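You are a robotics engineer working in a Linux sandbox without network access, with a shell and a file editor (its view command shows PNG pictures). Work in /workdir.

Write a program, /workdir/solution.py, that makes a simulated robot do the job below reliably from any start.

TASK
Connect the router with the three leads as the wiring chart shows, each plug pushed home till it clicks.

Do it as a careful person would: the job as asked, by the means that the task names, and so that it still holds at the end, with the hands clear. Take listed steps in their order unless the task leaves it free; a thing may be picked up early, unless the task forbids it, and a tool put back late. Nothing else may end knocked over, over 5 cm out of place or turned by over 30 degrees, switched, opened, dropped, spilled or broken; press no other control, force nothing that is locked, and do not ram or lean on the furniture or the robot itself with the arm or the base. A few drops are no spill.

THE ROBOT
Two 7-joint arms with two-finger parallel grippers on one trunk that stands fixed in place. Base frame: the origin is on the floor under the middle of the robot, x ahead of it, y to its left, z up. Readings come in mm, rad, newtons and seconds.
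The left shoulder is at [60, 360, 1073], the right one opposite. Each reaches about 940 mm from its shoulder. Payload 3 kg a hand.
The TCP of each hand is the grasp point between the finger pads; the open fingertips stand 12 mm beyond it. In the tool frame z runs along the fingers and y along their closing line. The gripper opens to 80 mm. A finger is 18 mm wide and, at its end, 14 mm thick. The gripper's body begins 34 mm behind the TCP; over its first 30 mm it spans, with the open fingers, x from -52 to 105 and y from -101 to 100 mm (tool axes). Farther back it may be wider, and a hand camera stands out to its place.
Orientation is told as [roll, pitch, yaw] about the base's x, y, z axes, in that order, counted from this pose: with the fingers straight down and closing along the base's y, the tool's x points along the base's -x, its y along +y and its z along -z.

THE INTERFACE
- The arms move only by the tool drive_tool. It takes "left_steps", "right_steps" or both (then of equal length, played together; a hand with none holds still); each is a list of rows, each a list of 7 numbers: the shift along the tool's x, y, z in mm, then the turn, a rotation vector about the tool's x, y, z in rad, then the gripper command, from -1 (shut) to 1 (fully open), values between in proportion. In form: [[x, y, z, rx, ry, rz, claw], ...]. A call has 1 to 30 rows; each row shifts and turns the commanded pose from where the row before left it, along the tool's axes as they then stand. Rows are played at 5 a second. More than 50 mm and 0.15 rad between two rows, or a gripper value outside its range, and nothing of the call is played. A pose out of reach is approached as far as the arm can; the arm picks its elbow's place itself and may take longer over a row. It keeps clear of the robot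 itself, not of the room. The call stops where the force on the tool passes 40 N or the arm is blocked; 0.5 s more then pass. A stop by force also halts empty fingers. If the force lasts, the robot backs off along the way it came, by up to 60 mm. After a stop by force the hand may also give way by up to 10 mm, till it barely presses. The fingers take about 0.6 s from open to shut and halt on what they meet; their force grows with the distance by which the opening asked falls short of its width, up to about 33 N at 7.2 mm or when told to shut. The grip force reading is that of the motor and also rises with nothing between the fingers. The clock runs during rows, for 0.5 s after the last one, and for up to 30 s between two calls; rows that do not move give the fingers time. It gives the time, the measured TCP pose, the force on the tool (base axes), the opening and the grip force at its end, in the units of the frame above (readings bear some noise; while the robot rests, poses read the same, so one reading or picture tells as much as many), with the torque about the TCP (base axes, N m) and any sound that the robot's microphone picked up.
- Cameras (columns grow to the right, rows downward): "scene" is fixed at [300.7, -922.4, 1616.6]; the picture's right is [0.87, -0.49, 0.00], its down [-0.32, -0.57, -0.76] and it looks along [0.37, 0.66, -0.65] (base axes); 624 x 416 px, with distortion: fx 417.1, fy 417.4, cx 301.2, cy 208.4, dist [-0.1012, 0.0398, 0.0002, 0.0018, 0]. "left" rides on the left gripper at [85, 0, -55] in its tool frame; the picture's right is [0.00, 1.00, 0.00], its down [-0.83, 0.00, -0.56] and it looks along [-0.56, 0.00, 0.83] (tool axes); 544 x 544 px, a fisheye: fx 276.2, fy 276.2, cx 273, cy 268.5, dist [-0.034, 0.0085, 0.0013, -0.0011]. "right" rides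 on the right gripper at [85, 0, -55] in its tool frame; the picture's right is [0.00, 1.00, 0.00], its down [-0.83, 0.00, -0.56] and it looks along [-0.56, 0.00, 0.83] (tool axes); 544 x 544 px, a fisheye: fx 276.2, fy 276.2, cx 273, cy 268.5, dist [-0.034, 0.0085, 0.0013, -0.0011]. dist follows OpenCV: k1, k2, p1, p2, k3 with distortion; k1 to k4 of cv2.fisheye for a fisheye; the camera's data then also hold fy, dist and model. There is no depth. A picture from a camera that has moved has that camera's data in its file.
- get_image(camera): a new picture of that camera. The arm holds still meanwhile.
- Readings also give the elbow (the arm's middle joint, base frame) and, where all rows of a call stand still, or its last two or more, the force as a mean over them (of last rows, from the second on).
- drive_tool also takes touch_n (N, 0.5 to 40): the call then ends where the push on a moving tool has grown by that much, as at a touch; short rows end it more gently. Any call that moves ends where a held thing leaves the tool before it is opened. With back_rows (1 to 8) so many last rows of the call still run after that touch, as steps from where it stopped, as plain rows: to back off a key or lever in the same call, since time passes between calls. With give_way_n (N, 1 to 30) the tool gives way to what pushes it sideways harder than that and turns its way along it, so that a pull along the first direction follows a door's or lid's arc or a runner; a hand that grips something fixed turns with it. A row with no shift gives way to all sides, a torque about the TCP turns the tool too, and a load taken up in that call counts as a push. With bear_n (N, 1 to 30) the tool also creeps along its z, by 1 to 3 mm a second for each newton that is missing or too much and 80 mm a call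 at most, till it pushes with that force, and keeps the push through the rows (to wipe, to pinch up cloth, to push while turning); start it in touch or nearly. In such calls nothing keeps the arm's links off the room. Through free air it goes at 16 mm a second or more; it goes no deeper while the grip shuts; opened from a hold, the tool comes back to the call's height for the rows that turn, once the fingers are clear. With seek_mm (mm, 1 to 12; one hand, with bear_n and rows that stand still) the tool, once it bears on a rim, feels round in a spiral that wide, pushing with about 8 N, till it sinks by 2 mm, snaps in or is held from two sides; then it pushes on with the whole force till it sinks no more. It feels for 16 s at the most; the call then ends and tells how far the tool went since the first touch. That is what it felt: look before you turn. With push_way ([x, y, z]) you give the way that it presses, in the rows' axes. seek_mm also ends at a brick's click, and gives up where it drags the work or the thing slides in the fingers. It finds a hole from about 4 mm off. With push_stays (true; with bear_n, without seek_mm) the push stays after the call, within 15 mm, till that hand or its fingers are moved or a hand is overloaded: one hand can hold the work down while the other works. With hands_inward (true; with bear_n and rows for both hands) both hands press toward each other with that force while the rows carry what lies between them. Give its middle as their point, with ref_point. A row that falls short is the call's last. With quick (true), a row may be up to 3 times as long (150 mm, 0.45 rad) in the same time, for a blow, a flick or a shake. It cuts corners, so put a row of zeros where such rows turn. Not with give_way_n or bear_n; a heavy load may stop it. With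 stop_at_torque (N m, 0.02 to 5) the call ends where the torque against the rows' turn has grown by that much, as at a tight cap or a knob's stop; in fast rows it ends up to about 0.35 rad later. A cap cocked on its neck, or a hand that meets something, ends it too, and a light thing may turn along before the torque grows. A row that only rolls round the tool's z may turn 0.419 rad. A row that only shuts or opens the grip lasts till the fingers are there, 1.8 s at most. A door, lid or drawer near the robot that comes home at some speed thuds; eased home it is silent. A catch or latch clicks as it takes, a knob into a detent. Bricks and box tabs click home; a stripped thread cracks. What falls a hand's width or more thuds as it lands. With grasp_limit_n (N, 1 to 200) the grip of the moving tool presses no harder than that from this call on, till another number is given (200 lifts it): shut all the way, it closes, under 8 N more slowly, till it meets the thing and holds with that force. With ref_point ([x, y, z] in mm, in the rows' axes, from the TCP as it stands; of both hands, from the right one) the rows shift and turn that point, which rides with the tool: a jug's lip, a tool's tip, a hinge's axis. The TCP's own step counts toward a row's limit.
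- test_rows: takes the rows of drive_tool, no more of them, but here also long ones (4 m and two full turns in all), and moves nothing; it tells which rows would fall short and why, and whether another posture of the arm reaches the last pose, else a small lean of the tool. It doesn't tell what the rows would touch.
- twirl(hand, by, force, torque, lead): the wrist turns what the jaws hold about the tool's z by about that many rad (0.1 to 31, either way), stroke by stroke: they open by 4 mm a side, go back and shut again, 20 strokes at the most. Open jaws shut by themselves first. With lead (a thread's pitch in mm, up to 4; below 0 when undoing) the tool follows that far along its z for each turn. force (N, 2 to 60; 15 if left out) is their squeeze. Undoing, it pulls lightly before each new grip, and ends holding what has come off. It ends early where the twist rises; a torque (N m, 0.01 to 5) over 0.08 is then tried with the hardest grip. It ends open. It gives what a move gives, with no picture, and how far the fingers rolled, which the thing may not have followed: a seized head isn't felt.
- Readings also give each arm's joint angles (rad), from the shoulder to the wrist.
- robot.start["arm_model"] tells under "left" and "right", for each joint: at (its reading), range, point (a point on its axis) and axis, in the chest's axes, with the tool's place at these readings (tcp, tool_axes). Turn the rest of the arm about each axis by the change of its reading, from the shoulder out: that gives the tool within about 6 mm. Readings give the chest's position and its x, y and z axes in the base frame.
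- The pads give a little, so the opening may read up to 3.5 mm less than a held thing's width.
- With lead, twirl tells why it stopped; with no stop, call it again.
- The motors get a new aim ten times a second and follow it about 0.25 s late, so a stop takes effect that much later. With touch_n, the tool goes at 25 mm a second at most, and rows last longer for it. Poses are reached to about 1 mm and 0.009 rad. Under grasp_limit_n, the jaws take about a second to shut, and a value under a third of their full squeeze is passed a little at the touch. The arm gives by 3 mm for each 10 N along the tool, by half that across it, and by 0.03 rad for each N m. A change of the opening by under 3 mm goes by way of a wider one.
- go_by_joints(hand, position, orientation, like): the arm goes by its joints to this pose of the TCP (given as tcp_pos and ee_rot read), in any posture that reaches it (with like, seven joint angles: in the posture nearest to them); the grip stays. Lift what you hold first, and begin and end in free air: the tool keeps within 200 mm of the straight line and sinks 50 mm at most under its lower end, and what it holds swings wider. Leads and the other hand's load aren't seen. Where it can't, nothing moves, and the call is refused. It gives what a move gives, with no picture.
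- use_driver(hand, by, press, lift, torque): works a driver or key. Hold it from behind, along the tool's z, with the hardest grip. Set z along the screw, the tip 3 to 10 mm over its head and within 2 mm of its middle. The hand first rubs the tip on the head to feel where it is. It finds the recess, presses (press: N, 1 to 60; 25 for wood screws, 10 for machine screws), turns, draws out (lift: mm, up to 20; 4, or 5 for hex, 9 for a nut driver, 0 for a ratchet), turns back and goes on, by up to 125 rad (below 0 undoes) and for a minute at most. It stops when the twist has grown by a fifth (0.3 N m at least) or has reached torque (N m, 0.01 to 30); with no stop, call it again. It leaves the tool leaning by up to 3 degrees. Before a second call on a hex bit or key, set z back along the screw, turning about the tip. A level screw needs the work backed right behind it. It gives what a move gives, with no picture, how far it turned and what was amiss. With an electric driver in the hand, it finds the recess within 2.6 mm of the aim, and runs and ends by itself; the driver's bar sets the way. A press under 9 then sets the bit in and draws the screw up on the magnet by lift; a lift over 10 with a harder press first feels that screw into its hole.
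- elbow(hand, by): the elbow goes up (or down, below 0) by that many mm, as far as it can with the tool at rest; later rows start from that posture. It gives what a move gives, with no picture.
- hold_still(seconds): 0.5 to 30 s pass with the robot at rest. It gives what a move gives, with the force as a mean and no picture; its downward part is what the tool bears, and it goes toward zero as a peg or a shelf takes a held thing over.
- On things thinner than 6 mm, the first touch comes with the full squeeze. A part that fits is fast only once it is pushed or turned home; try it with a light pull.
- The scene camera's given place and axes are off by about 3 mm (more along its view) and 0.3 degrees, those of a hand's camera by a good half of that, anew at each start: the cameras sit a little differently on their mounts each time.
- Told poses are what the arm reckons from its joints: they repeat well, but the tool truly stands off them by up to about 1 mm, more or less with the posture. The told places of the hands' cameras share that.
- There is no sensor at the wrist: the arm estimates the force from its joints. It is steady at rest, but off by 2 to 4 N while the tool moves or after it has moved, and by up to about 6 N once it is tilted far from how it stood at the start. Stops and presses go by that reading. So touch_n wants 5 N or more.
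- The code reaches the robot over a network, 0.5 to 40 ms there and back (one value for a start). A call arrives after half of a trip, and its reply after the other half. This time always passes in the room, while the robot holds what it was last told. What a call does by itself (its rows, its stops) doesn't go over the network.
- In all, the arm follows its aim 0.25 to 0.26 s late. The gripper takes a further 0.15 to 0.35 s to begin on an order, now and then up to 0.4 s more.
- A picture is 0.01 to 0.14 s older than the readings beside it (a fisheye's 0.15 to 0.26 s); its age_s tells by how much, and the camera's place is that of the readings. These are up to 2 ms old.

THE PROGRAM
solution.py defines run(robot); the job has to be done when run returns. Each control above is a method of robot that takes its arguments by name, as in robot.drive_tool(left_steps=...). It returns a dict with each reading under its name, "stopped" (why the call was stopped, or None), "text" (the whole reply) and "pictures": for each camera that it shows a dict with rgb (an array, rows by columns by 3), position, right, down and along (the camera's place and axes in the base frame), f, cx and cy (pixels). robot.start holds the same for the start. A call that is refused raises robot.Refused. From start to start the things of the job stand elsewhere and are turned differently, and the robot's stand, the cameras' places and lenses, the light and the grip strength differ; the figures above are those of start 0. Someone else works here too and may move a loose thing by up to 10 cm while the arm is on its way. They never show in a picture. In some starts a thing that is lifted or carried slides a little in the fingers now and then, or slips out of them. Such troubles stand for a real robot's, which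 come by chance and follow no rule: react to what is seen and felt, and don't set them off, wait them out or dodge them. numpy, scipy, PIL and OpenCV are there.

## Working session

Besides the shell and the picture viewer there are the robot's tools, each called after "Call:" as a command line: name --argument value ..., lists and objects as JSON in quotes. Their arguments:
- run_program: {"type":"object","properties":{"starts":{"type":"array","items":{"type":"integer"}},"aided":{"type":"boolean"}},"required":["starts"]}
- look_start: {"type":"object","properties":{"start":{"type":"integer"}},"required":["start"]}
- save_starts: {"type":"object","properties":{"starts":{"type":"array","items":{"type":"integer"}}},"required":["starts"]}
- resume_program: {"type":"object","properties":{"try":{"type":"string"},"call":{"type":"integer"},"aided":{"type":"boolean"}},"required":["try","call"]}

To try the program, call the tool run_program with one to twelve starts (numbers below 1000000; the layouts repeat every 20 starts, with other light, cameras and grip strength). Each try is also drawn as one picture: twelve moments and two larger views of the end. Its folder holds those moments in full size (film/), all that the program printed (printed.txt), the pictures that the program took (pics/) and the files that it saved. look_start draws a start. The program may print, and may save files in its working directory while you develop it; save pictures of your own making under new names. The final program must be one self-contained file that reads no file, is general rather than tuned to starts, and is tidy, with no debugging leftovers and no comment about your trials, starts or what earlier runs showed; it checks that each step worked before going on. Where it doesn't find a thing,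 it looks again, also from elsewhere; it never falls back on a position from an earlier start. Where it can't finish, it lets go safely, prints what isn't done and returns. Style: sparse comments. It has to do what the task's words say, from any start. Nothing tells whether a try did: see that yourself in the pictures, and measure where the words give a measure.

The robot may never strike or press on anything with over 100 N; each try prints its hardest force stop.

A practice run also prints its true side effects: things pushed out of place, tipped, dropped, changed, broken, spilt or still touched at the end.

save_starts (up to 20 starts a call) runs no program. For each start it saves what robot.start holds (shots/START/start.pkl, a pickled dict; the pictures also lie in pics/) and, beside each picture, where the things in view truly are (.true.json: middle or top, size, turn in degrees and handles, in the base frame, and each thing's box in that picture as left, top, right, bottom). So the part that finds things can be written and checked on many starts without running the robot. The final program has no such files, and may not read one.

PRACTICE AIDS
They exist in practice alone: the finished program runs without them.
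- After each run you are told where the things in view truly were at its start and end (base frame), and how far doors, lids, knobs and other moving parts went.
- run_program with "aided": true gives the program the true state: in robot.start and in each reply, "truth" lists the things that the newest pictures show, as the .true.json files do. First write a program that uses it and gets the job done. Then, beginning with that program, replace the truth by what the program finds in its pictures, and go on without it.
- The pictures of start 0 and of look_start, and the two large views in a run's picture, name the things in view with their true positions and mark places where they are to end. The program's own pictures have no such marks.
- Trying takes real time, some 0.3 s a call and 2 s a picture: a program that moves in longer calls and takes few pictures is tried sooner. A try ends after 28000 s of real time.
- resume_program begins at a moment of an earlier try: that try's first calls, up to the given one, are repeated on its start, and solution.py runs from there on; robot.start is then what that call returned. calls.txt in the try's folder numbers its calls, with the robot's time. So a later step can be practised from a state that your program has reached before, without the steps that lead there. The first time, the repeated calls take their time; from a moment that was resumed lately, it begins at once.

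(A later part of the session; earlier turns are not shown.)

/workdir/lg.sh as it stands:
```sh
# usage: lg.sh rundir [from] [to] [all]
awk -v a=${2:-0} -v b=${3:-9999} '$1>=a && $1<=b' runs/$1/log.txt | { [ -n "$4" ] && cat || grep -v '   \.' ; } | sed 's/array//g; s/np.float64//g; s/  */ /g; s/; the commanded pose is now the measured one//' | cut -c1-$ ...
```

Call:
run_program --starts '[17,24,33,21,28,31,34,35,36,38,39]' --aided true

```text
start 17: the program ran to its end; ended at 215 s after 150 calls; force stops 0; side effects: none; picture: runs/012_start17/film.png
truly, at the start (base frame, mm): blue lead middle [703.0, 163.0, 803.0]; blue plug middle [721.0, 355.0, 806.0], turned -6.0 degrees; blue plug middle [684.0, -29.0, 806.0], turned 174.0 degrees; yellow lead middle [608.0, 146.0, 803.0]; yellow plug middle [596.0, 337.0, 806.0], turned 7.0 degrees; yellow plug middle [578.0, -40.0, 806.0], turned 160.0 degrees; black lead middle [646.0, 79.0, 803.0]; black plug middle [642.0, 269.0, 806.0], turned 1.0 degrees; black plug middle [648.0, -112.0, 806.0], turned 179.0 degrees; remote control middle [720.0, -250.0, 809.0], turned 160.0 degrees
truly, at the end (base frame, mm): blue lead middle [778.0, 271.0, 961.0]; blue plug middle [783.0, 319.0, 858.0], turned 89.0 degrees; blue plug middle [783.0, 236.0, 859.0], turned -90.0 degrees; yellow lead middle [789.0, 90.0, 954.0]; yellow plug middle [783.0, 188.0, 859.0], turned 90.0 degrees; yellow plug middle [783.0, 7.0, 858.0], turned 90.0 degrees; black lead middle [787.0, -4.0, 955.0]; black plug middle [783.0, 92.0, 860.0], turned 90.0 degrees; black plug middle [783.0, -85.0, 860.0], turned 91.0 degrees; remote control middle [720.0, -250.0, 809.0], turned 160.0 degrees; folded blue t-shirt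 middle [652.0, 658.0, 771.0], turned -89.0 degrees
truly, parts that move: top sideboard drawer slides from 0 (shut) to 308 (open) mm: 0 at the start, 0 to 0 on the way, 0 at the end; left sideboard door turns from 0 (shut) to 108 (open) degrees: 0 at the start, 0 to 0 on the way, 0 at the end

start 24: the program ran to its end; ended at 342 s after 266 calls; force stops 0; side effects: none; picture: runs/012_start24/film.png
truly, at the start (base frame, mm): blue lead middle [712.0, -3.0, 803.0]; blue plug middle [702.0, 190.0, 806.0], turned 3.0 degrees; blue plug middle [732.0, -194.0, 806.0], turned -171.0 degrees; yellow lead middle [653.0, -1.0, 803.0]; yellow plug middle [641.0, 190.0, 806.0], turned 0.0 degrees; yellow plug middle [700.0, -187.0, 806.0], turned -159.0 degrees; black lead middle [620.0, -138.0, 803.0]; black plug middle [614.0, 53.0, 806.0], turned 3.0 degrees; black plug middle [630.0, -329.0, 806.0], turned -177.0 degrees; remote control middle [720.0, -400.0, 809.0], turned 160.0 degrees
truly, at the end (base frame, mm): blue lead middle [752.0, 44.0, 887.0]; blue plug middle [783.0, 169.0, 859.0], turned 90.0 degrees; blue plug middle [647.0, -77.0, 813.0], turned 97.0 degrees; yellow lead middle [786.0, -59.0, 955.0]; yellow plug middle [783.0, 38.0, 859.0], turned 89.0 degrees; yellow plug middle [784.0, -143.0, 859.0], turned 90.0 degrees; black lead middle [789.0, -154.0, 955.0]; black plug middle [783.0, -58.0, 860.0], turned 90.0 degrees; black plug middle [783.0, -235.0, 860.0], turned 90.0 degrees; folded blue t-shirt middle [652.0, 508.0, 771.0], turned -89.0 degrees; folded blue t-shirt middle [655.0, 512.0, 750.0], turned -91.0 degrees; remote control middle [720.0, -400.0, 809.0], turned 160.0 degrees; soap pump leaflet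 middle [879.0, 588.0, 873.0], turned -90.0 degrees
truly, parts that move: top sideboard drawer slides from 0 (shut) to 308 (open) mm: 0 at the start, 0 to 0 on the way, 0 at the end; yellow spray button slides from 0 (shut) to 5 (open) mm: -0 at the start, -0 to -0 on the way, -0 at the end; left sideboard door turns from 0 (shut) to 108 (open) degrees: 0 at the start, 0 to 0 on the way, 0 at the end; middle sideboard drawer slides from 0 (shut) to 308 (open) mm: 0 at the start, 0 to 0 on the way, 0 at the end
Trying again: the left hand fell short
Trying again: the left hand fell short
Trying again: the blue plug is not where it was seen
Trying again: the left hand fell short
Trying again: the left hand fell short
Trying again: the left hand fell short
Trying again: the left hand fell short
Trying again: the left hand fell short
Trying again: the left hand fell short
Trying again: the left hand fell short
Trying again: the left hand fell short
Trying again: the left hand fell short
Trying again: the left hand fell short
Trying again: the left hand fell short
Trying again: the left hand fell short
Trying again: the left hand fell short
Trying again: the left hand fell short
Trying again: the left hand fell short
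Trying again: the left hand fell short
Trying again: the left hand fell short
Trying again: the left hand fell short
Trying again: the left hand fell short
Trying again: the left hand fell short
Trying again: the left hand fell short
Trying again: the left hand fell short
Trying again: the left hand fell short
Trying again: the left hand fell short
Trying again: the left hand fell short
Trying again: the left hand fell short
Trying again: the left hand fell short
Trying again: the left hand fell short
Giving up: the left hand fell short
Not done: the blue lead from modem LAN to WAN

start 33: the program ran to its end; ended at 411 s after 293 calls; force stops 0; side effects: none; picture: runs/012_start33/film.png
truly, at the start (base frame, mm): blue lead middle [717.0, 37.0, 803.0]; blue plug middle [715.0, 230.0, 806.0], turned 0.0 degrees; blue plug middle [718.0, -155.0, 806.0], turned -180.0 degrees; yellow lead middle [635.0, 29.0, 803.0]; yellow plug middle [620.0, 221.0, 806.0], turned 4.0 degrees; yellow plug middle [650.0, -163.0, 806.0], turned -176.0 degrees; black lead middle [596.0, -42.0, 803.0]; black plug middle [593.0, 149.0, 806.0], turned 1.0 degrees; black plug middle [600.0, -232.0, 806.0], turned -179.0 degrees; remote control middle [720.0, -350.0, 809.0], turned 160.0 degrees
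truly, at the end (base frame, mm): blue lead middle [748.0, 100.0, 887.0]; blue plug middle [783.0, 219.0, 859.0], turned 90.0 degrees; blue plug middle [632.0, -3.0, 813.0], turned 88.0 degrees; yellow lead middle [787.0, -10.0, 954.0]; yellow plug middle [783.0, 88.0, 858.0], turned 90.0 degrees; yellow plug middle [783.0, -93.0, 859.0], turned 90.0 degrees; black lead middle [790.0, -103.0, 955.0]; black plug middle [783.0, -8.0, 860.0], turned 90.0 degrees; folded blue t-shirt middle [652.0, 559.0, 771.0], turned -89.0 degrees; folded blue t-shirt middle [655.0, 563.0, 750.0], turned -91.0 degrees; remote control middle [720.0, -350.0, 809.0], turned 160.0 degrees
truly, parts that move: top sideboard drawer slides from 0 (shut) to 308 (open) mm: 0 at the start, 0 to 0 on the way, 0 at the end; yellow spray button slides from 0 (shut) to 5 (open) mm: -0 at the start, -0 to -0 on the way, -0 at the end; left sideboard door turns from 0 (shut) to 108 (open) degrees: 0 at the start, 0 to 0 on the way, 0 at the end
Trying again: the yellow plug did not click into LAN 1
Trying again: the plug slipped out of the left hand
Trying again: the left hand fell short
Trying again: the left hand fell short
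Trying again: the left hand fell short
Trying again: the left hand fell short
Trying again: the left hand fell short
Trying again: the left hand fell short
Trying again: the left hand fell short
Trying again: the left hand fell short
Trying again: the left hand fell short
Trying again: the left hand fell short
Trying again: the left hand fell short
Trying again: the left hand fell short
Trying again: the left hand fell short
Trying again: the left hand fell short
Trying again: the left hand fell short
Trying again: the left hand fell short
Trying again: the left hand fell short
Trying again: the left hand fell short
Trying again: the left hand fell short
Trying again: the left hand fell short
Trying again: the left hand fell short
Trying again: the left hand fell short
Trying again: the left hand fell short
Trying again: the left hand fell short
Trying again: the left hand fell short
Trying again: the left hand fell short
Trying again: the left hand fell short
Trying again: the left hand fell short
Trying again: the left hand fell short
Trying again: the left hand fell short
Trying again: the left hand fell short
Giving up: the left hand fell short
Not done: the blue lead from modem LAN to WAN

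start 21: the program ran to its end; ended at 754 s after 501 calls; force stops 0; side effects: none; picture: runs/012_start21/film.png
truly, at the start (base frame, mm): blue lead middle [658.0, 3.0, 804.0]; blue plug middle [601.0, 186.0, 806.0], turned 12.0 degrees; blue plug middle [708.0, -181.0, 806.0], turned -171.0 degrees; yellow lead middle [654.0, -2.0, 803.0]; yellow plug middle [667.0, 189.0, 806.0], turned -7.0 degrees; yellow plug middle [666.0, -194.0, 806.0], turned -172.0 degrees; black lead middle [611.0, -84.0, 803.0]; black plug middle [630.0, 101.0, 807.0], turned -17.0 degrees; black plug middle [646.0, -269.0, 806.0], turned -161.0 degrees; remote control middle [720.0, -400.0, 809.0], turned 160.0 degrees
truly, at the end (base frame, mm): blue lead middle [616.0, 11.0, 804.0]; blue plug middle [619.0, 203.0, 808.0], turned 0.0 degrees; blue plug middle [613.0, -182.0, 806.0], turned 179.0 degrees; yellow lead middle [636.0, -2.0, 803.0]; yellow plug middle [667.0, 188.0, 806.0], turned -7.0 degrees; yellow plug middle [583.0, -186.0, 806.0], turned 159.0 degrees; black lead middle [788.0, -154.0, 955.0]; black plug middle [783.0, -58.0, 860.0], turned 90.0 degrees; black plug middle [784.0, -235.0, 860.0], turned 91.0 degrees; remote control middle [720.0, -400.0, 809.0], turned 160.0 degrees; blue pot lid middle [680.0, -700.0, 831.0], turned 90.0 degrees; wiring chart middle [884.0, -555.0, 933.0], turned -90.0 degrees; blue-lidded travel pot middle [680.0, -700.0, 817.0], turned 90.0 degrees; soap pump leaflet middle [878.0, 588.0, 873.0], turned -90.0 degrees; yellow spray button middle [710.0, -790.0, 911.0], slid to -0.0 (shut 0.0, open 5.0); clear spray cover middle [710.0, -790.0, 907.0], turned 160.0 degrees
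truly, parts that move: top sideboard drawer slides from 0 (shut) to 308 (open) mm: 0 at the start, 0 to 0 on the way, 0 at the end; yellow spray button slides from 0 (shut) to 5 (open) mm: -0 at the start, -0 to -0 on the way, -0 at the end; left sideboard door turns from 0 (shut) to 108 (open) degrees: 0 at the start, 0 to 0 on the way, 0 at the end
Trying again: the left hand fell short
Trying again: the left hand fell short
Trying again: the plug slipped out of the right hand
Trying again: the plug slipped out of the left hand
Trying again: the blue plug is not where it was seen
Trying again: the blue plug is not where it was seen
Trying again: the blue plug is not where it was seen
Trying again: the blue plug is not where it was seen
Trying again: the blue plug is not where it was seen
Trying again: the blue plug is not where it was seen
Trying again: the blue plug is not where it was seen
Trying again: the blue plug is not where it was seen
Trying again: the blue plug is not where it was seen
Trying again: the blue plug is not where it was seen
Trying again: the blue plug is not where it was seen
Trying again: the blue plug is not where it was seen
Trying again: the blue plug is not where it was seen
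Trying again: the blue plug is not where it was seen
Trying again: the blue plug is not where it was seen
Trying again: the blue plug is not where it was seen
Trying again: the blue plug is not where it was seen
Trying again: the blue plug is not where it was seen
Trying again: the blue plug is not where it was seen
Trying again: the blue plug is not where it was seen
Trying again: the blue plug is not where it was seen
Trying again: the blue plug is not where it was seen
Not done: the blue lead from modem LAN to WAN
Not done: the yellow lead from LAN 1 to media LAN

start 28: the program ran to its end; ended at 302 s after 235 calls; force stops 0; side effects: none; picture: runs/012_start28/film.png
truly, at the start (base frame, mm): blue lead middle [702.0, -48.0, 803.0]; blue plug middle [692.0, 144.0, 806.0], turned 3.0 degrees; blue plug middle [711.0, -241.0, 806.0], turned -177.0 degrees; yellow lead middle [652.0, -7.0, 803.0]; yellow plug middle [637.0, 185.0, 806.0], turned 4.0 degrees; yellow plug middle [666.0, -199.0, 806.0], turned -176.0 degrees; black lead middle [600.0, -18.0, 803.0]; black plug middle [605.0, 172.0, 806.0], turned -2.0 degrees; black plug middle [594.0, -209.0, 806.0], turned 178.0 degrees; remote control middle [720.0, -400.0, 809.0], turned 160.0 degrees
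truly, at the end (base frame, mm): blue lead middle [747.0, 48.0, 886.0]; blue plug middle [783.0, 169.0, 859.0], turned 90.0 degrees; blue plug middle [634.0, -64.0, 812.0], turned 88.0 degrees; yellow lead middle [785.0, -59.0, 955.0]; yellow plug middle [783.0, 38.0, 859.0], turned 90.0 degrees; black lead middle [787.0, -154.0, 955.0]; black plug middle [783.0, -58.0, 860.0], turned 89.0 degrees; black plug middle [783.0, -235.0, 860.0], turned 90.0 degrees; folded blue t-shirt middle [652.0, 508.0, 771.0], turned -89.0 degrees; folded blue t-shirt middle [655.0, 512.0, 750.0], turned -91.0 degrees; remote control middle [720.0, -400.0, 809.0], turned 160.0 degrees
truly, parts that move: top sideboard drawer slides from 0 (shut) to 308 (open) mm: 0 at the start, 0 to 0 on the way, 0 at the end; yellow spray button slides from 0 (shut) to 5 (open) mm: -0 at the start, -0 to -0 on the way, -0 at the end; left sideboard door turns from 0 (shut) to 108 (open) degrees: 0 at the start, 0 to 0 on the way, 0 at the end
Trying again: the left hand fell short
Trying again: the left hand fell short
Trying again: the left hand fell short
Trying again: the left hand fell short
Trying again: the left hand fell short
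Trying again: the left hand fell short
Trying again: the left hand fell short
Trying again: the left hand fell short
Trying again: the left hand fell short
Trying again: the left hand fell short
Trying again: the left hand fell short
Trying again: the left hand fell short
Trying again: the left hand fell short
Trying again: the left hand fell short
Trying again: the left hand fell short
Trying again: the left hand fell short
Trying again: the left hand fell short
Trying again: the left hand fell short
Trying again: the left hand fell short
Trying again: the left hand fell short
Trying again: the left hand fell short
Trying again: the left hand fell short
Trying again: the left hand fell short
Trying again: the left hand fell short
Trying again: the left hand fell short
Trying again: the left hand fell short
Trying again: the left hand fell short
Trying again: the left hand fell short
Trying again: the left hand fell short
Trying again: the left hand fell short
Trying again: the left hand fell short
Trying again: the left hand fell short
Trying again: the left hand fell short
Trying again: the left hand fell short
Giving up: the left hand fell short
Not done: the blue lead from modem LAN to WAN

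start 31: the program ran to its end; ended at 412 s after 194 calls; force stops 0; side effects: none; picture: runs/012_start31/film.png
truly, at the start (base frame, mm): blue lead middle [660.0, 62.0, 803.0]; blue plug middle [594.0, 242.0, 806.0], turned 19.0 degrees; blue plug middle [698.0, -123.0, 806.0], turned -179.0 degrees; yellow lead middle [645.0, 69.0, 805.0]; yellow plug middle [674.0, 258.0, 806.0], turned -13.0 degrees; yellow plug middle [647.0, -123.0, 806.0], turned -171.0 degrees; black lead middle [608.0, -27.0, 803.0]; black plug middle [601.0, 164.0, 806.0], turned 2.0 degrees; black plug middle [614.0, -217.0, 806.0], turned -178.0 degrees; remote control middle [720.0, -350.0, 809.0], turned 160.0 degrees
truly, at the end (base frame, mm): blue lead middle [660.0, 62.0, 803.0]; blue plug middle [594.0, 242.0, 806.0], turned 19.0 degrees; blue plug middle [698.0, -123.0, 806.0], turned -179.0 degrees; yellow lead middle [785.0, -7.0, 961.0]; yellow plug middle [783.0, 88.0, 858.0], turned 90.0 degrees; yellow plug middle [782.0, -95.0, 871.0], turned 87.0 degrees; black lead middle [787.0, -103.0, 955.0]; black plug middle [783.0, -8.0, 860.0], turned 89.0 degrees; black plug middle [783.0, -185.0, 860.0], turned 91.0 degrees; remote control middle [720.0, -350.0, 809.0], turned 160.0 degrees; top sideboard drawer middle [712.0, -400.0, 630.0], slid to 0.0 (shut 0.0, open 308.0); wiring chart middle [884.0, -505.0, 933.0], turned -90.0 degrees
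truly, parts that move: top sideboard drawer slides from 0 (shut) to 308 (open) mm: 0 at the start, 0 to 0 on the way, 0 at the end; left sideboard door turns from 0 (shut) to 108 (open) degrees: 0 at the start, 0 to 0 on the way, 0 at the end
Trying again: the yellow plug did not click into media LAN
Trying again: the left hand fell short
Trying again: the left hand fell short
Trying again: the left hand fell short
Trying again: the left hand fell short
Trying again: the left hand fell short
Trying again: the left hand fell short
Trying again: the left hand fell short
Trying again: the left hand fell short
Trying again: the left hand fell short
Trying again: the left hand fell short
Trying again: the left hand fell short
Trying again: the left hand fell short
Trying again: the left hand fell short
Trying again: the left hand fell short
Trying again: the left hand fell short
Trying again: the left hand fell short
Trying again: the left hand fell short
Trying again: the left hand fell short
Trying again: the left hand fell short
Trying again: the left hand fell short
Trying again: the left hand fell short
Trying again: the left hand fell short
Trying again: the left hand fell short
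Trying again: the left hand fell short
Trying again: the left hand fell short
Trying again: the left hand fell short
Trying again: the left hand fell short
Trying again: the left hand fell short
Trying again: the left hand fell short
Trying again: the left hand fell short
Trying again: the left hand fell short
Trying again: the left hand fell short
Trying again: the left hand fell short
Trying again: the left hand fell short
Trying again: the left hand fell short
Trying again: the left hand fell short
Giving up: the left hand fell short
Not done: the blue lead from modem LAN to WAN
Not done: the yellow lead from LAN 1 to media LAN

start 34: the program ran to its end; ended at 270 s after 213 calls; force stops 0; side effects: none; picture: runs/012_start34/film.png
truly, at the start (base frame, mm): blue lead middle [715.0, 59.0, 803.0]; blue plug middle [714.0, 252.0, 806.0], turned 0.0 degrees; blue plug middle [716.0, -133.0, 806.0], turned -180.0 degrees; yellow lead middle [654.0, 34.0, 803.0]; yellow plug middle [653.0, 226.0, 806.0], turned 0.0 degrees; yellow plug middle [653.0, -159.0, 806.0], turned -180.0 degrees; black lead middle [604.0, 6.0, 803.0]; black plug middle [611.0, 197.0, 806.0], turned -2.0 degrees; black plug middle [597.0, -184.0, 806.0], turned 178.0 degrees; remote control middle [720.0, -350.0, 809.0], turned 160.0 degrees
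truly, at the end (base frame, mm): blue lead middle [735.0, 102.0, 883.0]; blue plug middle [783.0, 219.0, 859.0], turned 90.0 degrees; blue plug middle [619.0, -12.0, 810.0], turned 62.0 degrees; yellow lead middle [785.0, -10.0, 954.0]; yellow plug middle [783.0, 88.0, 859.0], turned 89.0 degrees; yellow plug middle [783.0, -93.0, 858.0], turned 90.0 degrees; black lead middle [787.0, -104.0, 955.0]; black plug middle [783.0, -8.0, 860.0], turned 89.0 degrees; black plug middle [783.0, -185.0, 860.0], turned 90.0 degrees; folded blue t-shirt middle [652.0, 558.0, 771.0], turned -89.0 degrees; folded blue t-shirt middle [655.0, 562.0, 750.0], turned -91.0 degrees
truly, parts that move: top sideboard drawer slides from 0 (shut) to 308 (open) mm: 0 at the start, 0 to 0 on the way, 0 at the end; left sideboard door turns from 0 (shut) to 108 (open) degrees: 0 at the start, 0 to 0 on the way, 0 at the end
Trying again: the left hand fell short
Trying again: the left hand fell short
Trying again: the left hand fell short
Trying again: the left hand fell short
Trying again: the left hand fell short
Trying again: the left hand fell short
Trying again: the left hand fell short
Trying again: the left hand fell short
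Trying again: the left hand fell short
Trying again: the left hand fell short
Trying again: the left hand fell short
Trying again: the left hand fell short
Trying again: the left hand fell short
Trying again: the left hand fell short
Trying again: the left hand fell short
Trying again: the left hand fell short
Trying again: the left hand fell short
Trying again: the left hand fell short
Trying again: the left hand fell short
Trying again: the left hand fell short
Trying again: the left hand fell short
Trying again: the left hand fell short
Trying again: the left hand fell short
Trying again: the left hand fell short
Trying again: the left hand fell short
Trying again: the left hand fell short
Trying again: the left hand fell short
Trying again: the left hand fell short
Trying again: the left hand fell short
Trying again: the left hand fell short
Trying again: the left hand fell short
Trying again: the left hand fell short
Trying again: the left hand fell short
Trying again: the left hand fell short
Trying again: the left hand fell short
Trying again: the left hand fell short
Giving up: the left hand fell short
Not done: the blue lead from modem LAN to WAN

start 35: the program ran to its end; ended at 227 s after 165 calls; force stops 0; side effects: none; picture: runs/012_start35/film.png
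truly, at the start (base frame, mm): blue lead middle [711.0, 109.0, 803.0]; blue plug middle [704.0, 301.0, 806.0], turned 2.0 degrees; blue plug middle [719.0, -83.0, 806.0], turned -178.0 degrees; yellow lead middle [634.0, 91.0, 803.0]; yellow plug middle [618.0, 283.0, 806.0], turned 5.0 degrees; yellow plug middle [650.0, -100.0, 806.0], turned -175.0 degrees; black lead middle [617.0, -23.0, 803.0]; black plug middle [607.0, 167.0, 806.0], turned 3.0 degrees; black plug middle [626.0, -214.0, 806.0], turned -177.0 degrees; remote control middle [720.0, -300.0, 809.0], turned 160.0 degrees; wiring chart middle [884.0, -455.0, 933.0], turned -90.0 degrees
truly, at the end (base frame, mm): blue lead middle [776.0, 220.0, 961.0]; blue plug middle [783.0, 269.0, 859.0], turned 90.0 degrees; blue plug middle [782.0, 186.0, 859.0], turned -90.0 degrees; yellow lead middle [785.0, 41.0, 954.0]; yellow plug middle [783.0, 138.0, 858.0], turned 89.0 degrees; yellow plug middle [783.0, -43.0, 859.0], turned 91.0 degrees; black lead middle [789.0, -54.0, 955.0]; black plug middle [783.0, 42.0, 860.0], turned 90.0 degrees; black plug middle [784.0, -135.0, 861.0], turned 90.0 degrees; remote control middle [720.0, -300.0, 809.0], turned 160.0 degrees; folded blue t-shirt middle [652.0, 609.0, 771.0], turned -89.0 degrees
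truly, parts that move: top sideboard drawer slides from 0 (shut) to 308 (open) mm: 0 at the start, 0 to 0 on the way, 0 at the end; yellow spray button slides from 0 (shut) to 5 (open) mm: -0 at the start, -0 to -0 on the way, -0 at the end; left sideboard door turns from 0 (shut) to 108 (open) degrees: 0 at the start, 0 to 0 on the way, 0 at the end

start 36: the program ran to its end; ended at 214 s after 155 calls; force stops 0; side effects: none; picture: runs/012_start36/film.png
truly, at the start (base frame, mm): blue lead middle [700.0, 64.0, 803.0]; blue plug middle [684.0, 256.0, 806.0], turned 5.0 degrees; blue plug middle [716.0, -128.0, 806.0], turned -175.0 degrees; yellow lead middle [643.0, 39.0, 803.0]; yellow plug middle [640.0, 232.0, 806.0], turned 1.0 degrees; yellow plug middle [645.0, -153.0, 806.0], turned -179.0 degrees; black lead middle [601.0, -91.0, 803.0]; black plug middle [609.0, 100.0, 806.0], turned -3.0 degrees; black plug middle [592.0, -281.0, 806.0], turned 177.0 degrees; remote control middle [720.0, -350.0, 809.0], turned 160.0 degrees
truly, at the end (base frame, mm): blue lead middle [776.0, 170.0, 961.0]; blue plug middle [783.0, 219.0, 858.0], turned 90.0 degrees; blue plug middle [782.0, 136.0, 859.0], turned -90.0 degrees; yellow lead middle [786.0, -10.0, 954.0]; yellow plug middle [783.0, 88.0, 859.0], turned 90.0 degrees; yellow plug middle [783.0, -93.0, 858.0], turned 91.0 degrees; black lead middle [789.0, -104.0, 955.0]; black plug middle [783.0, -8.0, 860.0], turned 90.0 degrees; black plug middle [783.0, -185.0, 860.0], turned 91.0 degrees; remote control middle [720.0, -350.0, 809.0], turned 160.0 degrees; folded blue t-shirt middle [652.0, 558.0, 771.0], turned -89.0 degrees
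truly, parts that move: top sideboard drawer slides from 0 (shut) to 308 (open) mm: 0 at the start, 0 to 0 on the way, 0 at the end; left sideboard door turns from 0 (shut) to 108 (open) degrees: 0 at the start, 0 to 0 on the way, 0 at the end

start 38: the program ran to its end; ended at 209 s after 153 calls; force stops 0; side effects: none; picture: runs/012_start38/film.png
truly, at the start (base frame, mm): blue lead middle [706.0, 68.0, 803.0]; blue plug middle [708.0, 260.0, 806.0], turned -1.0 degrees; blue plug middle [704.0, -125.0, 806.0], turned 179.0 degrees; yellow lead middle [665.0, 67.0, 803.0]; yellow plug middle [669.0, 260.0, 806.0], turned -1.0 degrees; yellow plug middle [661.0, -125.0, 806.0], turned 179.0 degrees; black lead middle [600.0, -52.0, 803.0]; black plug middle [602.0, 139.0, 806.0], turned -1.0 degrees; black plug middle [598.0, -243.0, 806.0], turned 179.0 degrees; remote control middle [720.0, -300.0, 809.0], turned 160.0 degrees
truly, at the end (base frame, mm): blue lead middle [776.0, 220.0, 961.0]; blue plug middle [783.0, 269.0, 859.0], turned 90.0 degrees; blue plug middle [782.0, 186.0, 859.0], turned -91.0 degrees; yellow lead middle [787.0, 41.0, 954.0]; yellow plug middle [783.0, 138.0, 859.0], turned 89.0 degrees; yellow plug middle [783.0, -42.0, 858.0], turned 90.0 degrees; black lead middle [789.0, -54.0, 955.0]; black plug middle [783.0, 42.0, 860.0], turned 90.0 degrees; black plug middle [783.0, -135.0, 860.0], turned 91.0 degrees; remote control middle [720.0, -300.0, 809.0], turned 160.0 degrees; folded blue t-shirt middle [652.0, 609.0, 771.0], turned -89.0 degrees
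truly, parts that move: top sideboard drawer slides from 0 (shut) to 308 (open) mm: 0 at the start, 0 to 0 on the way, 0 at the end; left sideboard door turns from 0 (shut) to 108 (open) degrees: 0 at the start, 0 to 0 on the way, 0 at the end; yellow spray button slides from 0 (shut) to 5 (open) mm: -0 at the start, -0 to -0 on the way, -0 at the end

start 39: the program ran to its end; ended at 257 s after 189 calls; force stops 0; side effects: none; picture: runs/012_start39/film.png
truly, at the start (base frame, mm): blue lead middle [713.0, 32.0, 803.0]; blue plug middle [710.0, 224.0, 806.0], turned 1.0 degrees; blue plug middle [716.0, -161.0, 806.0], turned -179.0 degrees; yellow lead middle [652.0, 30.0, 803.0]; yellow plug middle [654.0, 223.0, 806.0], turned -1.0 degrees; yellow plug middle [650.0, -162.0, 806.0], turned 179.0 degrees; black lead middle [618.0, 16.0, 803.0]; black plug middle [623.0, 206.0, 806.0], turned -2.0 degrees; black plug middle [613.0, -175.0, 806.0], turned 178.0 degrees; remote control middle [720.0, -350.0, 809.0], turned 160.0 degrees; wiring chart middle [884.0, -505.0, 933.0], turned -90.0 degrees; blue pot lid middle [680.0, -650.0, 831.0], turned 90.0 degrees; blue-lidded travel pot middle [680.0, -650.0, 817.0], turned 90.0 degrees
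truly, at the end (base frame, mm): blue lead middle [775.0, 170.0, 961.0]; blue plug middle [783.0, 219.0, 858.0], turned 90.0 degrees; blue plug middle [783.0, 136.0, 859.0], turned -90.0 degrees; yellow lead middle [788.0, -13.0, 953.0]; yellow plug middle [783.0, 88.0, 859.0], turned 89.0 degrees; yellow plug middle [783.0, -93.0, 859.0], turned 90.0 degrees; black lead middle [789.0, -104.0, 955.0]; black plug middle [783.0, -8.0, 860.0], turned 90.0 degrees; black plug middle [783.0, -185.0, 860.0], turned 90.0 degrees; remote control middle [720.0, -350.0, 809.0], turned 160.0 degrees; folded blue t-shirt middle [652.0, 559.0, 771.0], turned -89.0 degrees
truly, parts that move: top sideboard drawer slides from 0 (shut) to 308 (open) mm: 0 at the start, 0 to 0 on the way, 0 at the end; left sideboard door turns from 0 (shut) to 108 (open) degrees: 0 at the start, 0 to 0 on the way, 0 at the end
Trying again: the plug slipped out of the right hand
```

```bash
cd /workdir; grep '\.test' runs/012_start28/log.txt | cut -c1-330; grep '\.test' runs/012_start17/log.txt | sed -n 2p | cut -c1-330; grep '\.test' runs/012_start35/log.txt | sed -n 2p | cut -c1-330; grep -h ' board ' runs/012*/log.txt | cut -c1-100; n=$(grep -m1 'fell short' runs/012_start28/log.txt | awk '{print $1}'); sh lg.sh 012_start28 $((n-3)) $((n+6)) a | cut -c1-200
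```

```text
 17  15.0 p8    .test every row is in reach
 18  15.0 p8    .test right hand would fall short: row 2 (row 2: the arm would meet the other arm; short by 43.0 mm and 0.0 rad; no clear posture reaches the last pose from here; it does with the tool turned by [0.122, -0.192, 0.14] rad about the base axes)
 19  15.0 p8    .test every row is in reach
 20  15.0 p8    .test every row is in reach
 21  15.0 p8    .test every row is in reach
 22  15.0 p8    .test every row is in reach
 18  17.2 p8    .test right hand would fall short: row 2 (row 2: the arm is stretched; short by 45.0 mm and 0.0 rad; no clear posture reaches the last pose from here)
 18  15.6 p8    .test right hand would fall short: row 2 (row 2: the arm would meet the other arm; short by 43.0 mm and 0.0 rad; no clear posture reaches the last pose from here)
 22  17.2 p8 board [783.3 187.3 846.7] [('blue', 'right')]
 22  16.1 p8 board [782.8  37.  846.1] [('blue', 'right')]
 22  15.7 p8 board [782.6  37.9 846. ] [('blue', 'right')]
 22  15.0 p8 board [783.3  37.3 847.3] [('blue', 'right')]
 22  17.7 p8 board [783.   87.7 846.5] [('blue', 'right')]
 22  15.4 p8 board [783.2  88.2 846.7] [('blue', 'right')]
 22  18.1 p8 board [782.9  87.4 846.5] [('blue', 'right')]
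 22  15.6 p8 board [782.7 138.  846.5] [('blue', 'right')]
 22  16.7 p8 board [783.1  87.4 847.2] [('blue', 'right')]
 22  17.1 p8 board [783.5 137.9 847.6] [('blue', 'right')]
 22  15.7 p8 board [783.3  87.7 845.8] [('blue', 'right')]
143 189.6 p31 .drive {'bear_n': 20, 'seek_mm': 6} l [772.8, 167.9, 864.5] w14.4 F[-2.9, 0.6, 1.0] STOP stopped in row 3 (left hand): it sank and bears again, or is held from two sides HEARD snap
143 189.6 p31 insert left modem LAN 0 [-1.2 -0.9 -1.1] snap 
144 190.7 p31 .drive l [772.8, 167.9, 864.4] w26.4 F[-2.5, 0.6, 0.3] 
145 191.6 p31 .drive l [727.3, 168.4, 902.1] w26.4 F[-1.1, -0.8, -1.8] 
146 193.4 p31 .drive l [715.1, 177.7, 907.9] w25.2 F[-2.0, 0.6, -0.1] 
146 193.4 p31 PRINT Trying again: the left hand fell short
147 194.1 p31 .drive l [700.3, 180.9, 920.0] w25.2 F[-1.6, 0.3, -0.2] 
147 194.1 p31 PRINT Trying again: the left hand fell short
148 197.1 p31 .drive l [603.2, 438.2, 1018.7] w25.2 F[-0.6, -1.1, -0.8] 
149 200.1 p31 .drive l [746.1, 167.7, 888.3] w25.2 F[-1.5, 0.8, -0.3] 
150 202.1 p31 .drive {'touch_n': 10} l [773.0, 169.1, 864.8] w25.2 F[-0.9, -0.1, -0.2] 
151 203.4 p31 .drive l [773.1, 169.1, 864.7] w14.4 F[-1.4, 0.2, 0.2] 
152 204.7 p31 .drive l [773.3, 169.1, 892.9] w14.4 F[0.3, 0.1, -1.2] HEARD pop
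```

```bash
cd /workdir && n=$(grep -m1 'did not click' runs/012_start31/log.txt | awk '{print $1}'); W=210 sh lg.sh 012_start31 $((n-24)) $((n+4)) a | grep -v 'hold_'; echo; n=$(grep -m1 'did not click' runs/012_start33/log.txt | awk '{print $1}'); W=210 sh lg.sh 012_start33 $((n-22)) $((n+2)) a | grep -v 'hold_'
```

```text
 95 118.0 p22 .drive {'touch_n': 10} r [647.2, -121.3, 816.9] w24.9 F[0.4, -2.0, 2.2] 
 96 119.4 p22 .drive r [646.8, -120.7, 817.0] w14.1 F[-0.4, -1.6, 1.8] 
 97 121.2 p22 .drive r [646.2, -111.1, 842.5] w14.1 F[-0.1, -1.7, 0.4] 
 98 124.4 p22 .drive l [703.3, 89.2, 907.4] w14.1 F[-0.5, 0.6, -1.0] r [620.7, -170.5, 880.0] w14.1 F[0.0, 0.6, -1.6] 
 99 126.2 p22 .drive l [772.8, 88.2, 892.0] w14.1 F[-0.3, -0.3, 0.4] 
101 127.2 p23 .truth left bla[783, -8, 860]y89t1 bla[783, -185, 860]y91t1 blu[594, 242, 806]y19t90 blu[698, -123, 806]y-179t90 rem[720, -350, 809]y160t0 yel[783, 88, 885]y90t2 yel[622, -167, 868]y156t43
101 127.2 p23 hold left 14.1 (([-0.1, -0.2, -6.1]), (3.0), 0.01)
102 128.2 p23 .drive l [773.4, 88.2, 884.2] w14.1 F[0.4, -2.1, -1.4] 
103 132.3 p23 .drive {'bear_n': 20, 'seek_mm': 6} l [772.6, 88.9, 865.1] w14.1 F[0.0, -0.4, 0.7] STOP stopped in row 3 (left hand): it sank and bears again, or is held from two sides HEARD snap
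103 132.3 p23 insert left LAN 1 0 [-0.6 0.5 0.7] snap 
104 133.7 p23 .drive l [773.0, 89.1, 864.5] w26.1 F[-0.5, 0.5, 0.7] 
105 134.8 p23 .drive l [727.5, 89.4, 903.3] w26.1 F[-0.5, 0.6, -1.0] 
106 136.9 p23 .drive l [602.1, 287.6, 1016.4] w26.1 F[-0.5, 0.6, -0.3] 
107 139.4 p23 .drive r [703.0, -93.3, 907.1] w14.1 F[0.0, -0.7, 1.3] 
108 140.5 p23 .drive r [772.4, -91.8, 891.3] w14.1 F[0.9, 1.1, 1.7] 
108 140.5 p23 hold right 14.1 
109 141.3 p23 .drive r [773.5, -92.8, 884.7] w14.1 F[0.2, -0.1, 2.0] 
110 150.0 p23 .drive {'bear_n': 20, 'seek_mm': 6} r [773.0, -93.3, 860.5] w14.1 F[1.7, 2.0, 1.7] STOP stopped in row 3 (right hand): it sank and bears again, or is held from two sides 
110 150.0 p23 insert right media LAN 0 [-0.1 -0.7 -4. ] None d from two sides
111 150.9 p23 .drive r [773.5, -94.0, 874.5] w14.1 F[-0.2, 3.0, -0.3] 
112 151.8 p23 .drive r [766.8, -92.1, 892.1] w14.1 F[-0.1, 0.9, 1.1] 
112 151.8 p23 hold right 14.1 
113 152.5 p23 .drive r [767.5, -92.8, 885.3] w14.1 F[-0.3, 1.6, 1.1] 
114 166.3 p23 .drive {'bear_n': 20, 'seek_mm': 6} r [772.3, -93.6, 860.5] w14.1 F[1.0, 2.3, 0.9] STOP stopped in row 3 (right hand): it sank and bears again, or is held from two sides 
114 166.3 p23 insert right media LAN -6 [ 5.2 -1. -4. ] None d from two sides
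115 167.3 p23 .drive r [772.7, -93.6, 874.5] w14.1 F[-0.2, 0.3, -0.4] 
116 168.0 p23 .drive r [777.9, -93.1, 891.2] w14.1 F[1.2, 1.7, 3.1] 
116 168.0 p23 hold right 14.1 
117 169.0 p23 .drive r [778.2, -91.6, 885.4] w14.1 F[-1.4, 1.5, 1.5] 
118 187.5 p23 .drive {'bear_n': 20, 'seek_mm': 6} r [774.4, -92.4, 860.5] w14.1 F[1.3, 0.0, 10.7] 
118 187.5 p23 insert right media LAN 5 [-3.7 0.2 -4. ] None 
119 188.5 p23 .drive r [774.7, -92.6, 869.4] w14.1 F[0.3, 0.2, -0.4] 
119 188.5 p23 PRINT Trying again: the yellow plug did not click into media LAN
120 190.6 p23 .drive l [602.2, 486.8, 1016.9] w26.1 F[0.9, 0.3, 0.9] 
121 192.9 p23 .drive l [650.1, 171.7, 974.7] w25.2 F[-1.6, 1.0, -0.8] 
121 192.9 p23 PRINT Trying again: the left hand fell short
122 195.6 p23 .drive l [602.7, 488.2, 1016.8] w25.2 F[-1.3, 0.3, 0.4] 
123 198.0 p23 .drive l [648.7, 168.1, 973.6] w25.2 F[-0.4, 0.7, -2.0] 
123 198.0 p23 PRINT Trying again: the left hand fell short

 90 107.9 p21 .drive l [621.5, 204.3, 841.8] w14.3 F[1.3, -0.1, -0.3] 
 91 110.2 p21 .drive r [609.4, -157.2, 852.2] w24.8 F[1.0, -2.5, 0.2] 
 93 111.2 p22 .truth right bla[783, -8, 860]y90t0 bla[783, -185, 860]y90t1 blu[715, 230, 806]y0t90 blu[718, -155, 806]y-180t90 rem[720, -350, 809]y160t0 yel[621, 203, 829]y4t54 yel[607, -166, 806]y172t90
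 93 111.2 p22 look right [-176.1 -251.4 -39.5] -97.158 0.009 moved [-1.2 -3.8 0. ]
 94 112.1 p22 .drive r [608.0, -159.6, 835.2] w24.8 F[-0.2, -2.7, 0.5] 
 95 113.3 p22 .drive {'touch_n': 10} r [607.4, -159.1, 817.1] w24.8 F[0.6, -1.6, 0.4] 
 96 114.6 p22 .drive r [607.5, -159.2, 817.1] w14.3 F[0.7, -1.8, 0.3] 
 97 116.4 p22 .drive r [609.3, -148.9, 842.9] w14.3 F[1.4, -1.6, -0.8] 
 98 119.5 p22 .drive l [703.0, 88.5, 907.8] w14.3 F[-1.1, -0.3, -1.6] r [621.0, -170.4, 879.9] w14.3 F[-0.6, -0.1, 0.1] 
 99 120.4 p22 .drive l [772.7, 89.0, 893.1] w15.4 F[-2.2, -0.1, -1.9] 
101 121.4 p23 .truth left bla[783, -8, 860]y90t0 bla[783, -185, 860]y90t1 blu[715, 230, 806]y0t90 blu[718, -155, 806]y-180t90 rem[720, -350, 809]y160t0 yel[777, 89, 869]y90t18 yel[622, -168, 868]y156t43
101 121.4 p23 hold left 15.4 (([16.9, -1.2, 4.5]), (12.0), 0.01)
102 122.4 p23 .drive l [773.1, 88.8, 888.8] w14.3 F[-1.7, -2.6, 7.1] 
103 139.1 p23 .drive {'bear_n': 20, 'seek_mm': 6} l [773.2, 89.7, 882.8] w14.7 F[-3.5, -2.6, 5.9] 
103 139.1 p23 insert left LAN 1 0 [ 0.1 0.4 17.8] None 
104 140.0 p23 .drive l [773.5, 91.4, 892.0] w14.3 F[-1.4, -1.3, -1.3] 
105 140.7 p23 .drive l [766.8, 88.8, 893.1] w14.3 F[-0.7, -1.4, -1.4] 
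105 140.7 p23 hold left 14.3 
106 141.4 p23 .drive l [768.0, 89.0, 889.3] w14.3 F[-1.5, -1.9, 5.2] 
107 147.2 p23 .drive {'bear_n': 20, 'seek_mm': 6} l [771.3, 88.5, 882.3] w14.3 F[1.1, -1.2, -1.9] STOP stopped in row 3 (left hand): it sank and bears again, or is held from two sides 
107 147.2 p23 insert left LAN 1 -6 [ 4.2 -0.8 17.3] None d from two sides
108 148.1 p23 .drive l [770.8, 88.3, 896.0] w14.3 F[-2.0, -0.9, -1.4] 
109 148.8 p23 .drive l [778.2, 89.9, 892.7] w14.3 F[-1.6, -1.4, -1.5] 
109 148.8 p23 hold left 14.3 
110 149.5 p23 .drive l [778.8, 88.9, 888.4] w14.3 F[-1.9, -0.5, 4.3] 
111 166.2 p23 .drive {'bear_n': 20, 'seek_mm': 6} l [780.5, 83.3, 885.7] w14.3 F[-4.2, 0.9, 6.9] 
111 166.2 p23 insert left LAN 1 5 [ 2.4 -6.1 20.7] None 
112 167.2 p23 .drive l [780.4, 82.8, 894.6] w14.3 F[-1.2, -0.5, -1.7] 
112 167.2 p23 PRINT Trying again: the yellow plug did not click into LAN 1
113 168.5 p23 .drive l [780.1, 83.3, 922.6] w14.3 F[-0.8, -1.7, -0.9] 
114 169.5 p23 .drive l [710.8, 82.5, 936.8] w14.3 F[-2.2, -0.8, -1.5] 
```

```bash
cd /workdir && W=250 sh lg.sh 012_start21 70 330 | grep -v ' hold ' | head -48; grep 'truth' runs/012_start21/log.txt | tail -1 | cut -c1-250; echo; W=200 sh lg.sh 012_start39 | grep -A7 -B3 PRINT | grep -v ' hold '; echo;  W=200 sh lg.sh 012_start24 60 200| grep -v ' hold \|look' | head -20
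```

```text
 73 87.0 p17 leads [('blue', 'whole', '', [([-181.9, 147.5, 104.1]), ([ -75.7, -217.8, -79.8])]), ('yellow', 'whole', 'covered', [([-116.6, 149.2, 82.5]), ([-117.2, -230.5, -82.2])])]
 73 87.0 p17 cramped ['right'] {} {}
 73 87.0 p17 clearing yellow right
 76 91.8 p18 look right [-117.3 -230.1 -39.5] -82.224 0.002 moved [-0.1 0.5 0. ]
 83 101.1 p20 leads [('blue', 'whole', '', [([-181.9, 147.6, 104.2]), ([ -75.6, -217.9, -79.5])]), ('yellow', 'whole', 'covered', [([-116.8, 149.1, 82.5]), ([-199.1, -221.1, -110. ])])]
 83 101.1 p20 cramped ['right'] {'right': (([ -67.8, -202.2, -43. ]), (70.09345794392523))} {}
 86 106.7 p21 look right [ -75.8 -217.5 -39.5] -80.164 0.003 moved [-0.2 0.4 0. ]
 93 115.0 p23 leads [('blue', 'whole', '', [([-181. , 149.2, 108.8]), ([-151.5, -225.3, -99.3])]), ('yellow', 'whole', 'covered', [([-116.5, 149.4, 82.4]), ([-199.1, -221.2, -110. ])])]
 96 120.8 p24 look left [-180.8 148.6 -39.5] 108.235 0.002 moved [ 0.2 -0.6 0. ]
103 129.2 p25 look right [-151.7 -230.7 -39.5] -98.801 0.005 moved [-0.2 -5.4 0. ]
111 144.1 p25 insert left modem LAN 0 [-0.9 1.9 0.3] snap 
114 147.9 p25 PRINT Trying again: the left hand fell short
115 148.9 p25 PRINT Trying again: the left hand fell short
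134 180.9 p27 leads [('blue', 'whole', '', [([-176.8, 151.7, 96.4]), ([-151.3, -226.1, -96.6])]), ('yellow', 'whole', 'covered', [([-116.5, 148.5, 82.7]), ([-199.2, -221.1, -110.2])])]
134 180.9 p27 stretch blue right [-164. -350. -39.5]
137 186.1 p28 look right [-150.8 -220.7 -39.5] -97.732 0.073 moved [0.5 5.5 0. ]
149 205.0 p30 leads [('blue', 'whole', '', [([-162.5, 22.5, 91.3]), ([-163.6, -357.8, -89.3])]), ('yellow', 'whole', 'covered', [([-116.6, 148.8, 82.6]), ([-199. , -221.1, -110.3])])]
149 205.0 p30 cramped ['left'] {} {'left': ([-176. , 22.5, -39.5])}
152 210.5 p31 look left [-162.6 20.8 -39.5] 91.238 0.048 moved [-0.1 -1.7 0. ]
164 225.0 p33 leads [('blue', 'whole', '', [([-175.3, 24.2, 91.5]), ([-163.6, -355. , -89.3])]), ('yellow', 'whole', 'covered', [([-116.4, 148.7, 82.5]), ([-199.2, -221.2, -110. ])])]
167 230.6 p34 look left [-175.7 27.2 -39.5] 92.115 0.0 moved [-0.4 3. 0. ]
174 238.3 p35 look right [-164.2 -359. -39.5] -90.286 0.0 moved [-0.6 -4. 0. ]
179 244.3 p35 PRINT Trying again: the plug slipped out of the right hand
189 259.2 p37 leads [('blue', 'whole', '', [([-165.1, 160.2, 90.8]), ([-168.6, -221.9, -91.5])]), ('yellow', 'whole', 'covered', [([-116.3, 148.7, 82.6]), ([-199. , -221.2, -110. ])])]
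189 259.2 p37 cramped ['right'] {} {}
189 259.2 p37 stretch blue left [-164. 160. -39.5]
192 264.6 p38 look left [-165.2 155.3 -39.5] 90.643 0.04 moved [-0.1 -4.9 0. ]
204 283.2 p40 leads [('blue', 'whole', '', [([-163.8, 165. , 90.3]), ([-168.3, -217.3, -90.4])]), ('yellow', 'whole', 'covered', [([-116.3, 148.6, 82.6]), ([-198.9, -221.5, -110. ])])]
204 283.2 p40 stretch blue left [-164. 160. -39.5]
207 288.6 p41 look left [-164.1 159.9 -39.5] 89.999 0.044 moved [-0.3 -5. 0. ]
219 307.4 p43 leads [('blue', 'whole', '', [([-165.1, 164.8, 90.6]), ([-169.1, -217.4, -90.7])]), ('yellow', 'whole', 'covered', [([-116.6, 148.5, 82.9]), ([-198.8, -221.1, -110.3])])]
219 307.4 p43 cramped ['right'] {} {}
219 307.4 p43 stretch blue left [-164. 160. -39.5]
222 313.5 p44 look left [-165.1 159.8 -39.5] 90.233 0.044 moved [-0.1 -5.1 0. ]
226 321.0 p44 PRINT Trying again: the plug slipped out of the left hand
231 329.0 p46 leads [('blue', 'whole', '', [([-161.9, 155.9, 90.2]), ([-170. , -226.2, -91.5])]), ('yellow', 'whole', 'covered', [([-116.3, 148.4, 82.8]), ([-199.1, -221.1, -110. ])])]
231 329.0 p46 stretch blue left [-164. 160. -39.5]
234 334.4 p47 look left [-162.1 151. -39.5] 90.167 0.042 moved [-0.3 -4.9 0. ]
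246 352.7 p49 leads [('blue', 'whole', '', [([-165.1, 165.6, 90.2]), ([-169.1, -216.5, -90.7])]), ('yellow', 'whole', 'covered', [([-116.5, 148.6, 82.7]), ([-199. , -221.4, -109.9])])]
246 352.7 p49 cramped ['right'] {} {}
246 352.7 p49 stretch blue left [-164. 160. -39.5]
249 358.3 p50 look left [-165. 160.1 -39.5] 90.079 0.047 moved [ 0.1 -5.5 0. ]
261 377.5 p52 leads [('blue', 'whole', '', [([-163.7, 166.2, 90.8]), ([-169.1, -216.1, -90.7])]), ('yellow', 'whole', 'covered', [([-116.2, 148.9, 82.7]), ([-199. , -221.1, -109.9])])]
261 377.5 p52 cramped ['right'] {} {}
261 377.5 p52 stretch blue left [-164. 160. -39.5]
264 382.8 p53 look left [-163.9 160.8 -39.5] 90.318 0.044 moved [-0.3 -5.4 0. ]
276 401.1 p55 leads [('blue', 'whole', '', [([-164. , 165.1, 89.8]), ([-169.9, -216.8, -90.8])]), ('yellow', 'whole', 'covered', [([-116.4, 148.6, 82.7]), ([-199.1, -221. , -109.9])])]
276 401.1 p55 stretch blue left [-164. 160. -39.5]
500 750.9 p132    .truth left bla[783, -58, 860]y90t1 bla[784, -235, 860]y91t1 blu[619, 203, 808]y0t89 blu[613, -182, 806]y179t90 rem[720, -400, 809]y160t0 yel[667, 188, 806]y-7t90 yel[583, -186, 806]y159t90

 81 91.8 p21 leads [('yellow', 'whole', '', [([-175.9, 128.3, 108.5]), ([-175.5, -241.8, -105.5])]), ('blue', 'whole', '', [([-73.4, 135. , 89.9]), ([ -67.4, -246.7, -88.2])])]
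 84 96.9 p22 look left [-176.3 129.5 -39.5] 107.457 0.02 moved [-0.4 1.2 0. ]
 91 104.5 p23 look right [-176.7 -246.9 -39.5] -104.197 0.003 moved [-1.2 -5.1 0. ]
 97 114.2 p23 PRINT Trying again: the plug slipped out of the right hand
107 129.2 p25 leads [('yellow', 'whole', '', [([-164.2, 158.9, 94. ]), ([-158.2, -217.9, -80.1])]), ('blue', 'whole', '', [([-73.5, 135.2, 89.7]), ([ -67.2, -247. , -87.9])])]
110 134.8 p26 look left [-163.7 159.8 -39.5] 93.245 0.004 moved [0.5 0.9 0. ]
117 144.0 p27 look right [-158.2 -221.1 -39.5] -80.582 0.02 moved [-0. -3.2 0. ]
125 158.5 p27 insert left LAN 1 0 [-0.1 -0.1 -0.5] snap 
132 171.4 p27 insert right media LAN 0 [-1. -0.3 -0.6] snap 

 66 77.6 p15 insert right OUT 0 [-0. -0.8 0.9] snap 
 73 84.5 p17 leads [('yellow', 'whole', '', [([-143. , 150.3, 89.3]), ([ -83.6, -222.9, -68.2])]), ('blue', 'whole', '', [([-81.7, 150.7, 92. ]), ([ -51.6, -230.5, -80.2])])]
 73 84.5 p17 cramped ['right'] {'right': (([ -89., -178., -44.]), 35.0)} {}
 83 97.2 p20 leads [('yellow', 'whole', '', [([-142.8, 153.3, 88.4]), ([-119.5, -226.8, -78. ])]), ('blue', 'whole', '', [([-81.5, 150.9, 91.8]), ([ -51.3, -230.5, -79.9])])]
 83 97.2 p20 cramped ['right'] {'right': (([-112.1, -210.9, -43. ]), (53.271028037383175))} {'right': ([-152. , -226.8, -39.5])}
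 93 110.8 p23 leads [('yellow', 'whole', '', [([-142.7, 152.8, 88.6]), ([-178.9, -224.3, -101.5])]), ('blue', 'whole', '', [([-81.4, 150.7, 92. ]), ([ -51.3, -230.4, -79.8])])]
111 139.6 p25 insert left LAN 1 0 [-0.4 0.9 1. ] snap 
120 153.3 p26 insert right media LAN 0 [-1.6 -0.2 4.2] snap 
127 160.2 p28 leads [('blue', 'whole', '', [([-81.5, 150.8, 91.9]), ([ -51.9, -230.3, -80.2])])]
127 160.2 p28 cramped ['left', 'right'] {'left': (([-70.5, 137.2, -43. ]), (86.91588785046729)), 'right': (([ -57., -104., -44.]), 35.0)} {'left': ([-152. , 134.8, -39.5])}
137 173.8 p31 leads [('blue', 'whole', '', [([-175.6, 132.6, 123.9]), ([ -51.8, -223.4, -82.6])])]
137 173.8 p31 cramped ['right'] {'right': (([-57., -91., -44.]), 35.0)} {}
147 187.6 p34 leads [('blue', 'whole', '', [([-177.8, 144.2, 113.4]), ([ -56.1, -218.9, -65. ])])]
147 187.6 p34 cramped ['right'] {'right': (([ -63., -174., -44.]), 35.0)} {}
157 200.0 p37 leads [('blue', 'whole', '', [([-178.5, 148.8, 110.7]), ([ -94.8, -223. , -80.5])])]
157 200.0 p37 cramped ['right'] {'right': (([ -86.8, -207.4, -43. ]), (75.70093457943925))} {}
167 212.6 p40 leads [('blue', 'whole', '', [([-177.9, 147.9, 111.1]), ([-178. , -220.3, -110.9])])]
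185 241.5 p42 insert left modem LAN 0 [-0.3 0.1 -0.5] snap 
188 246.2 p42 PRINT Trying again: the left hand fell short
189 247.0 p42 PRINT Trying again: the left hand fell short
```

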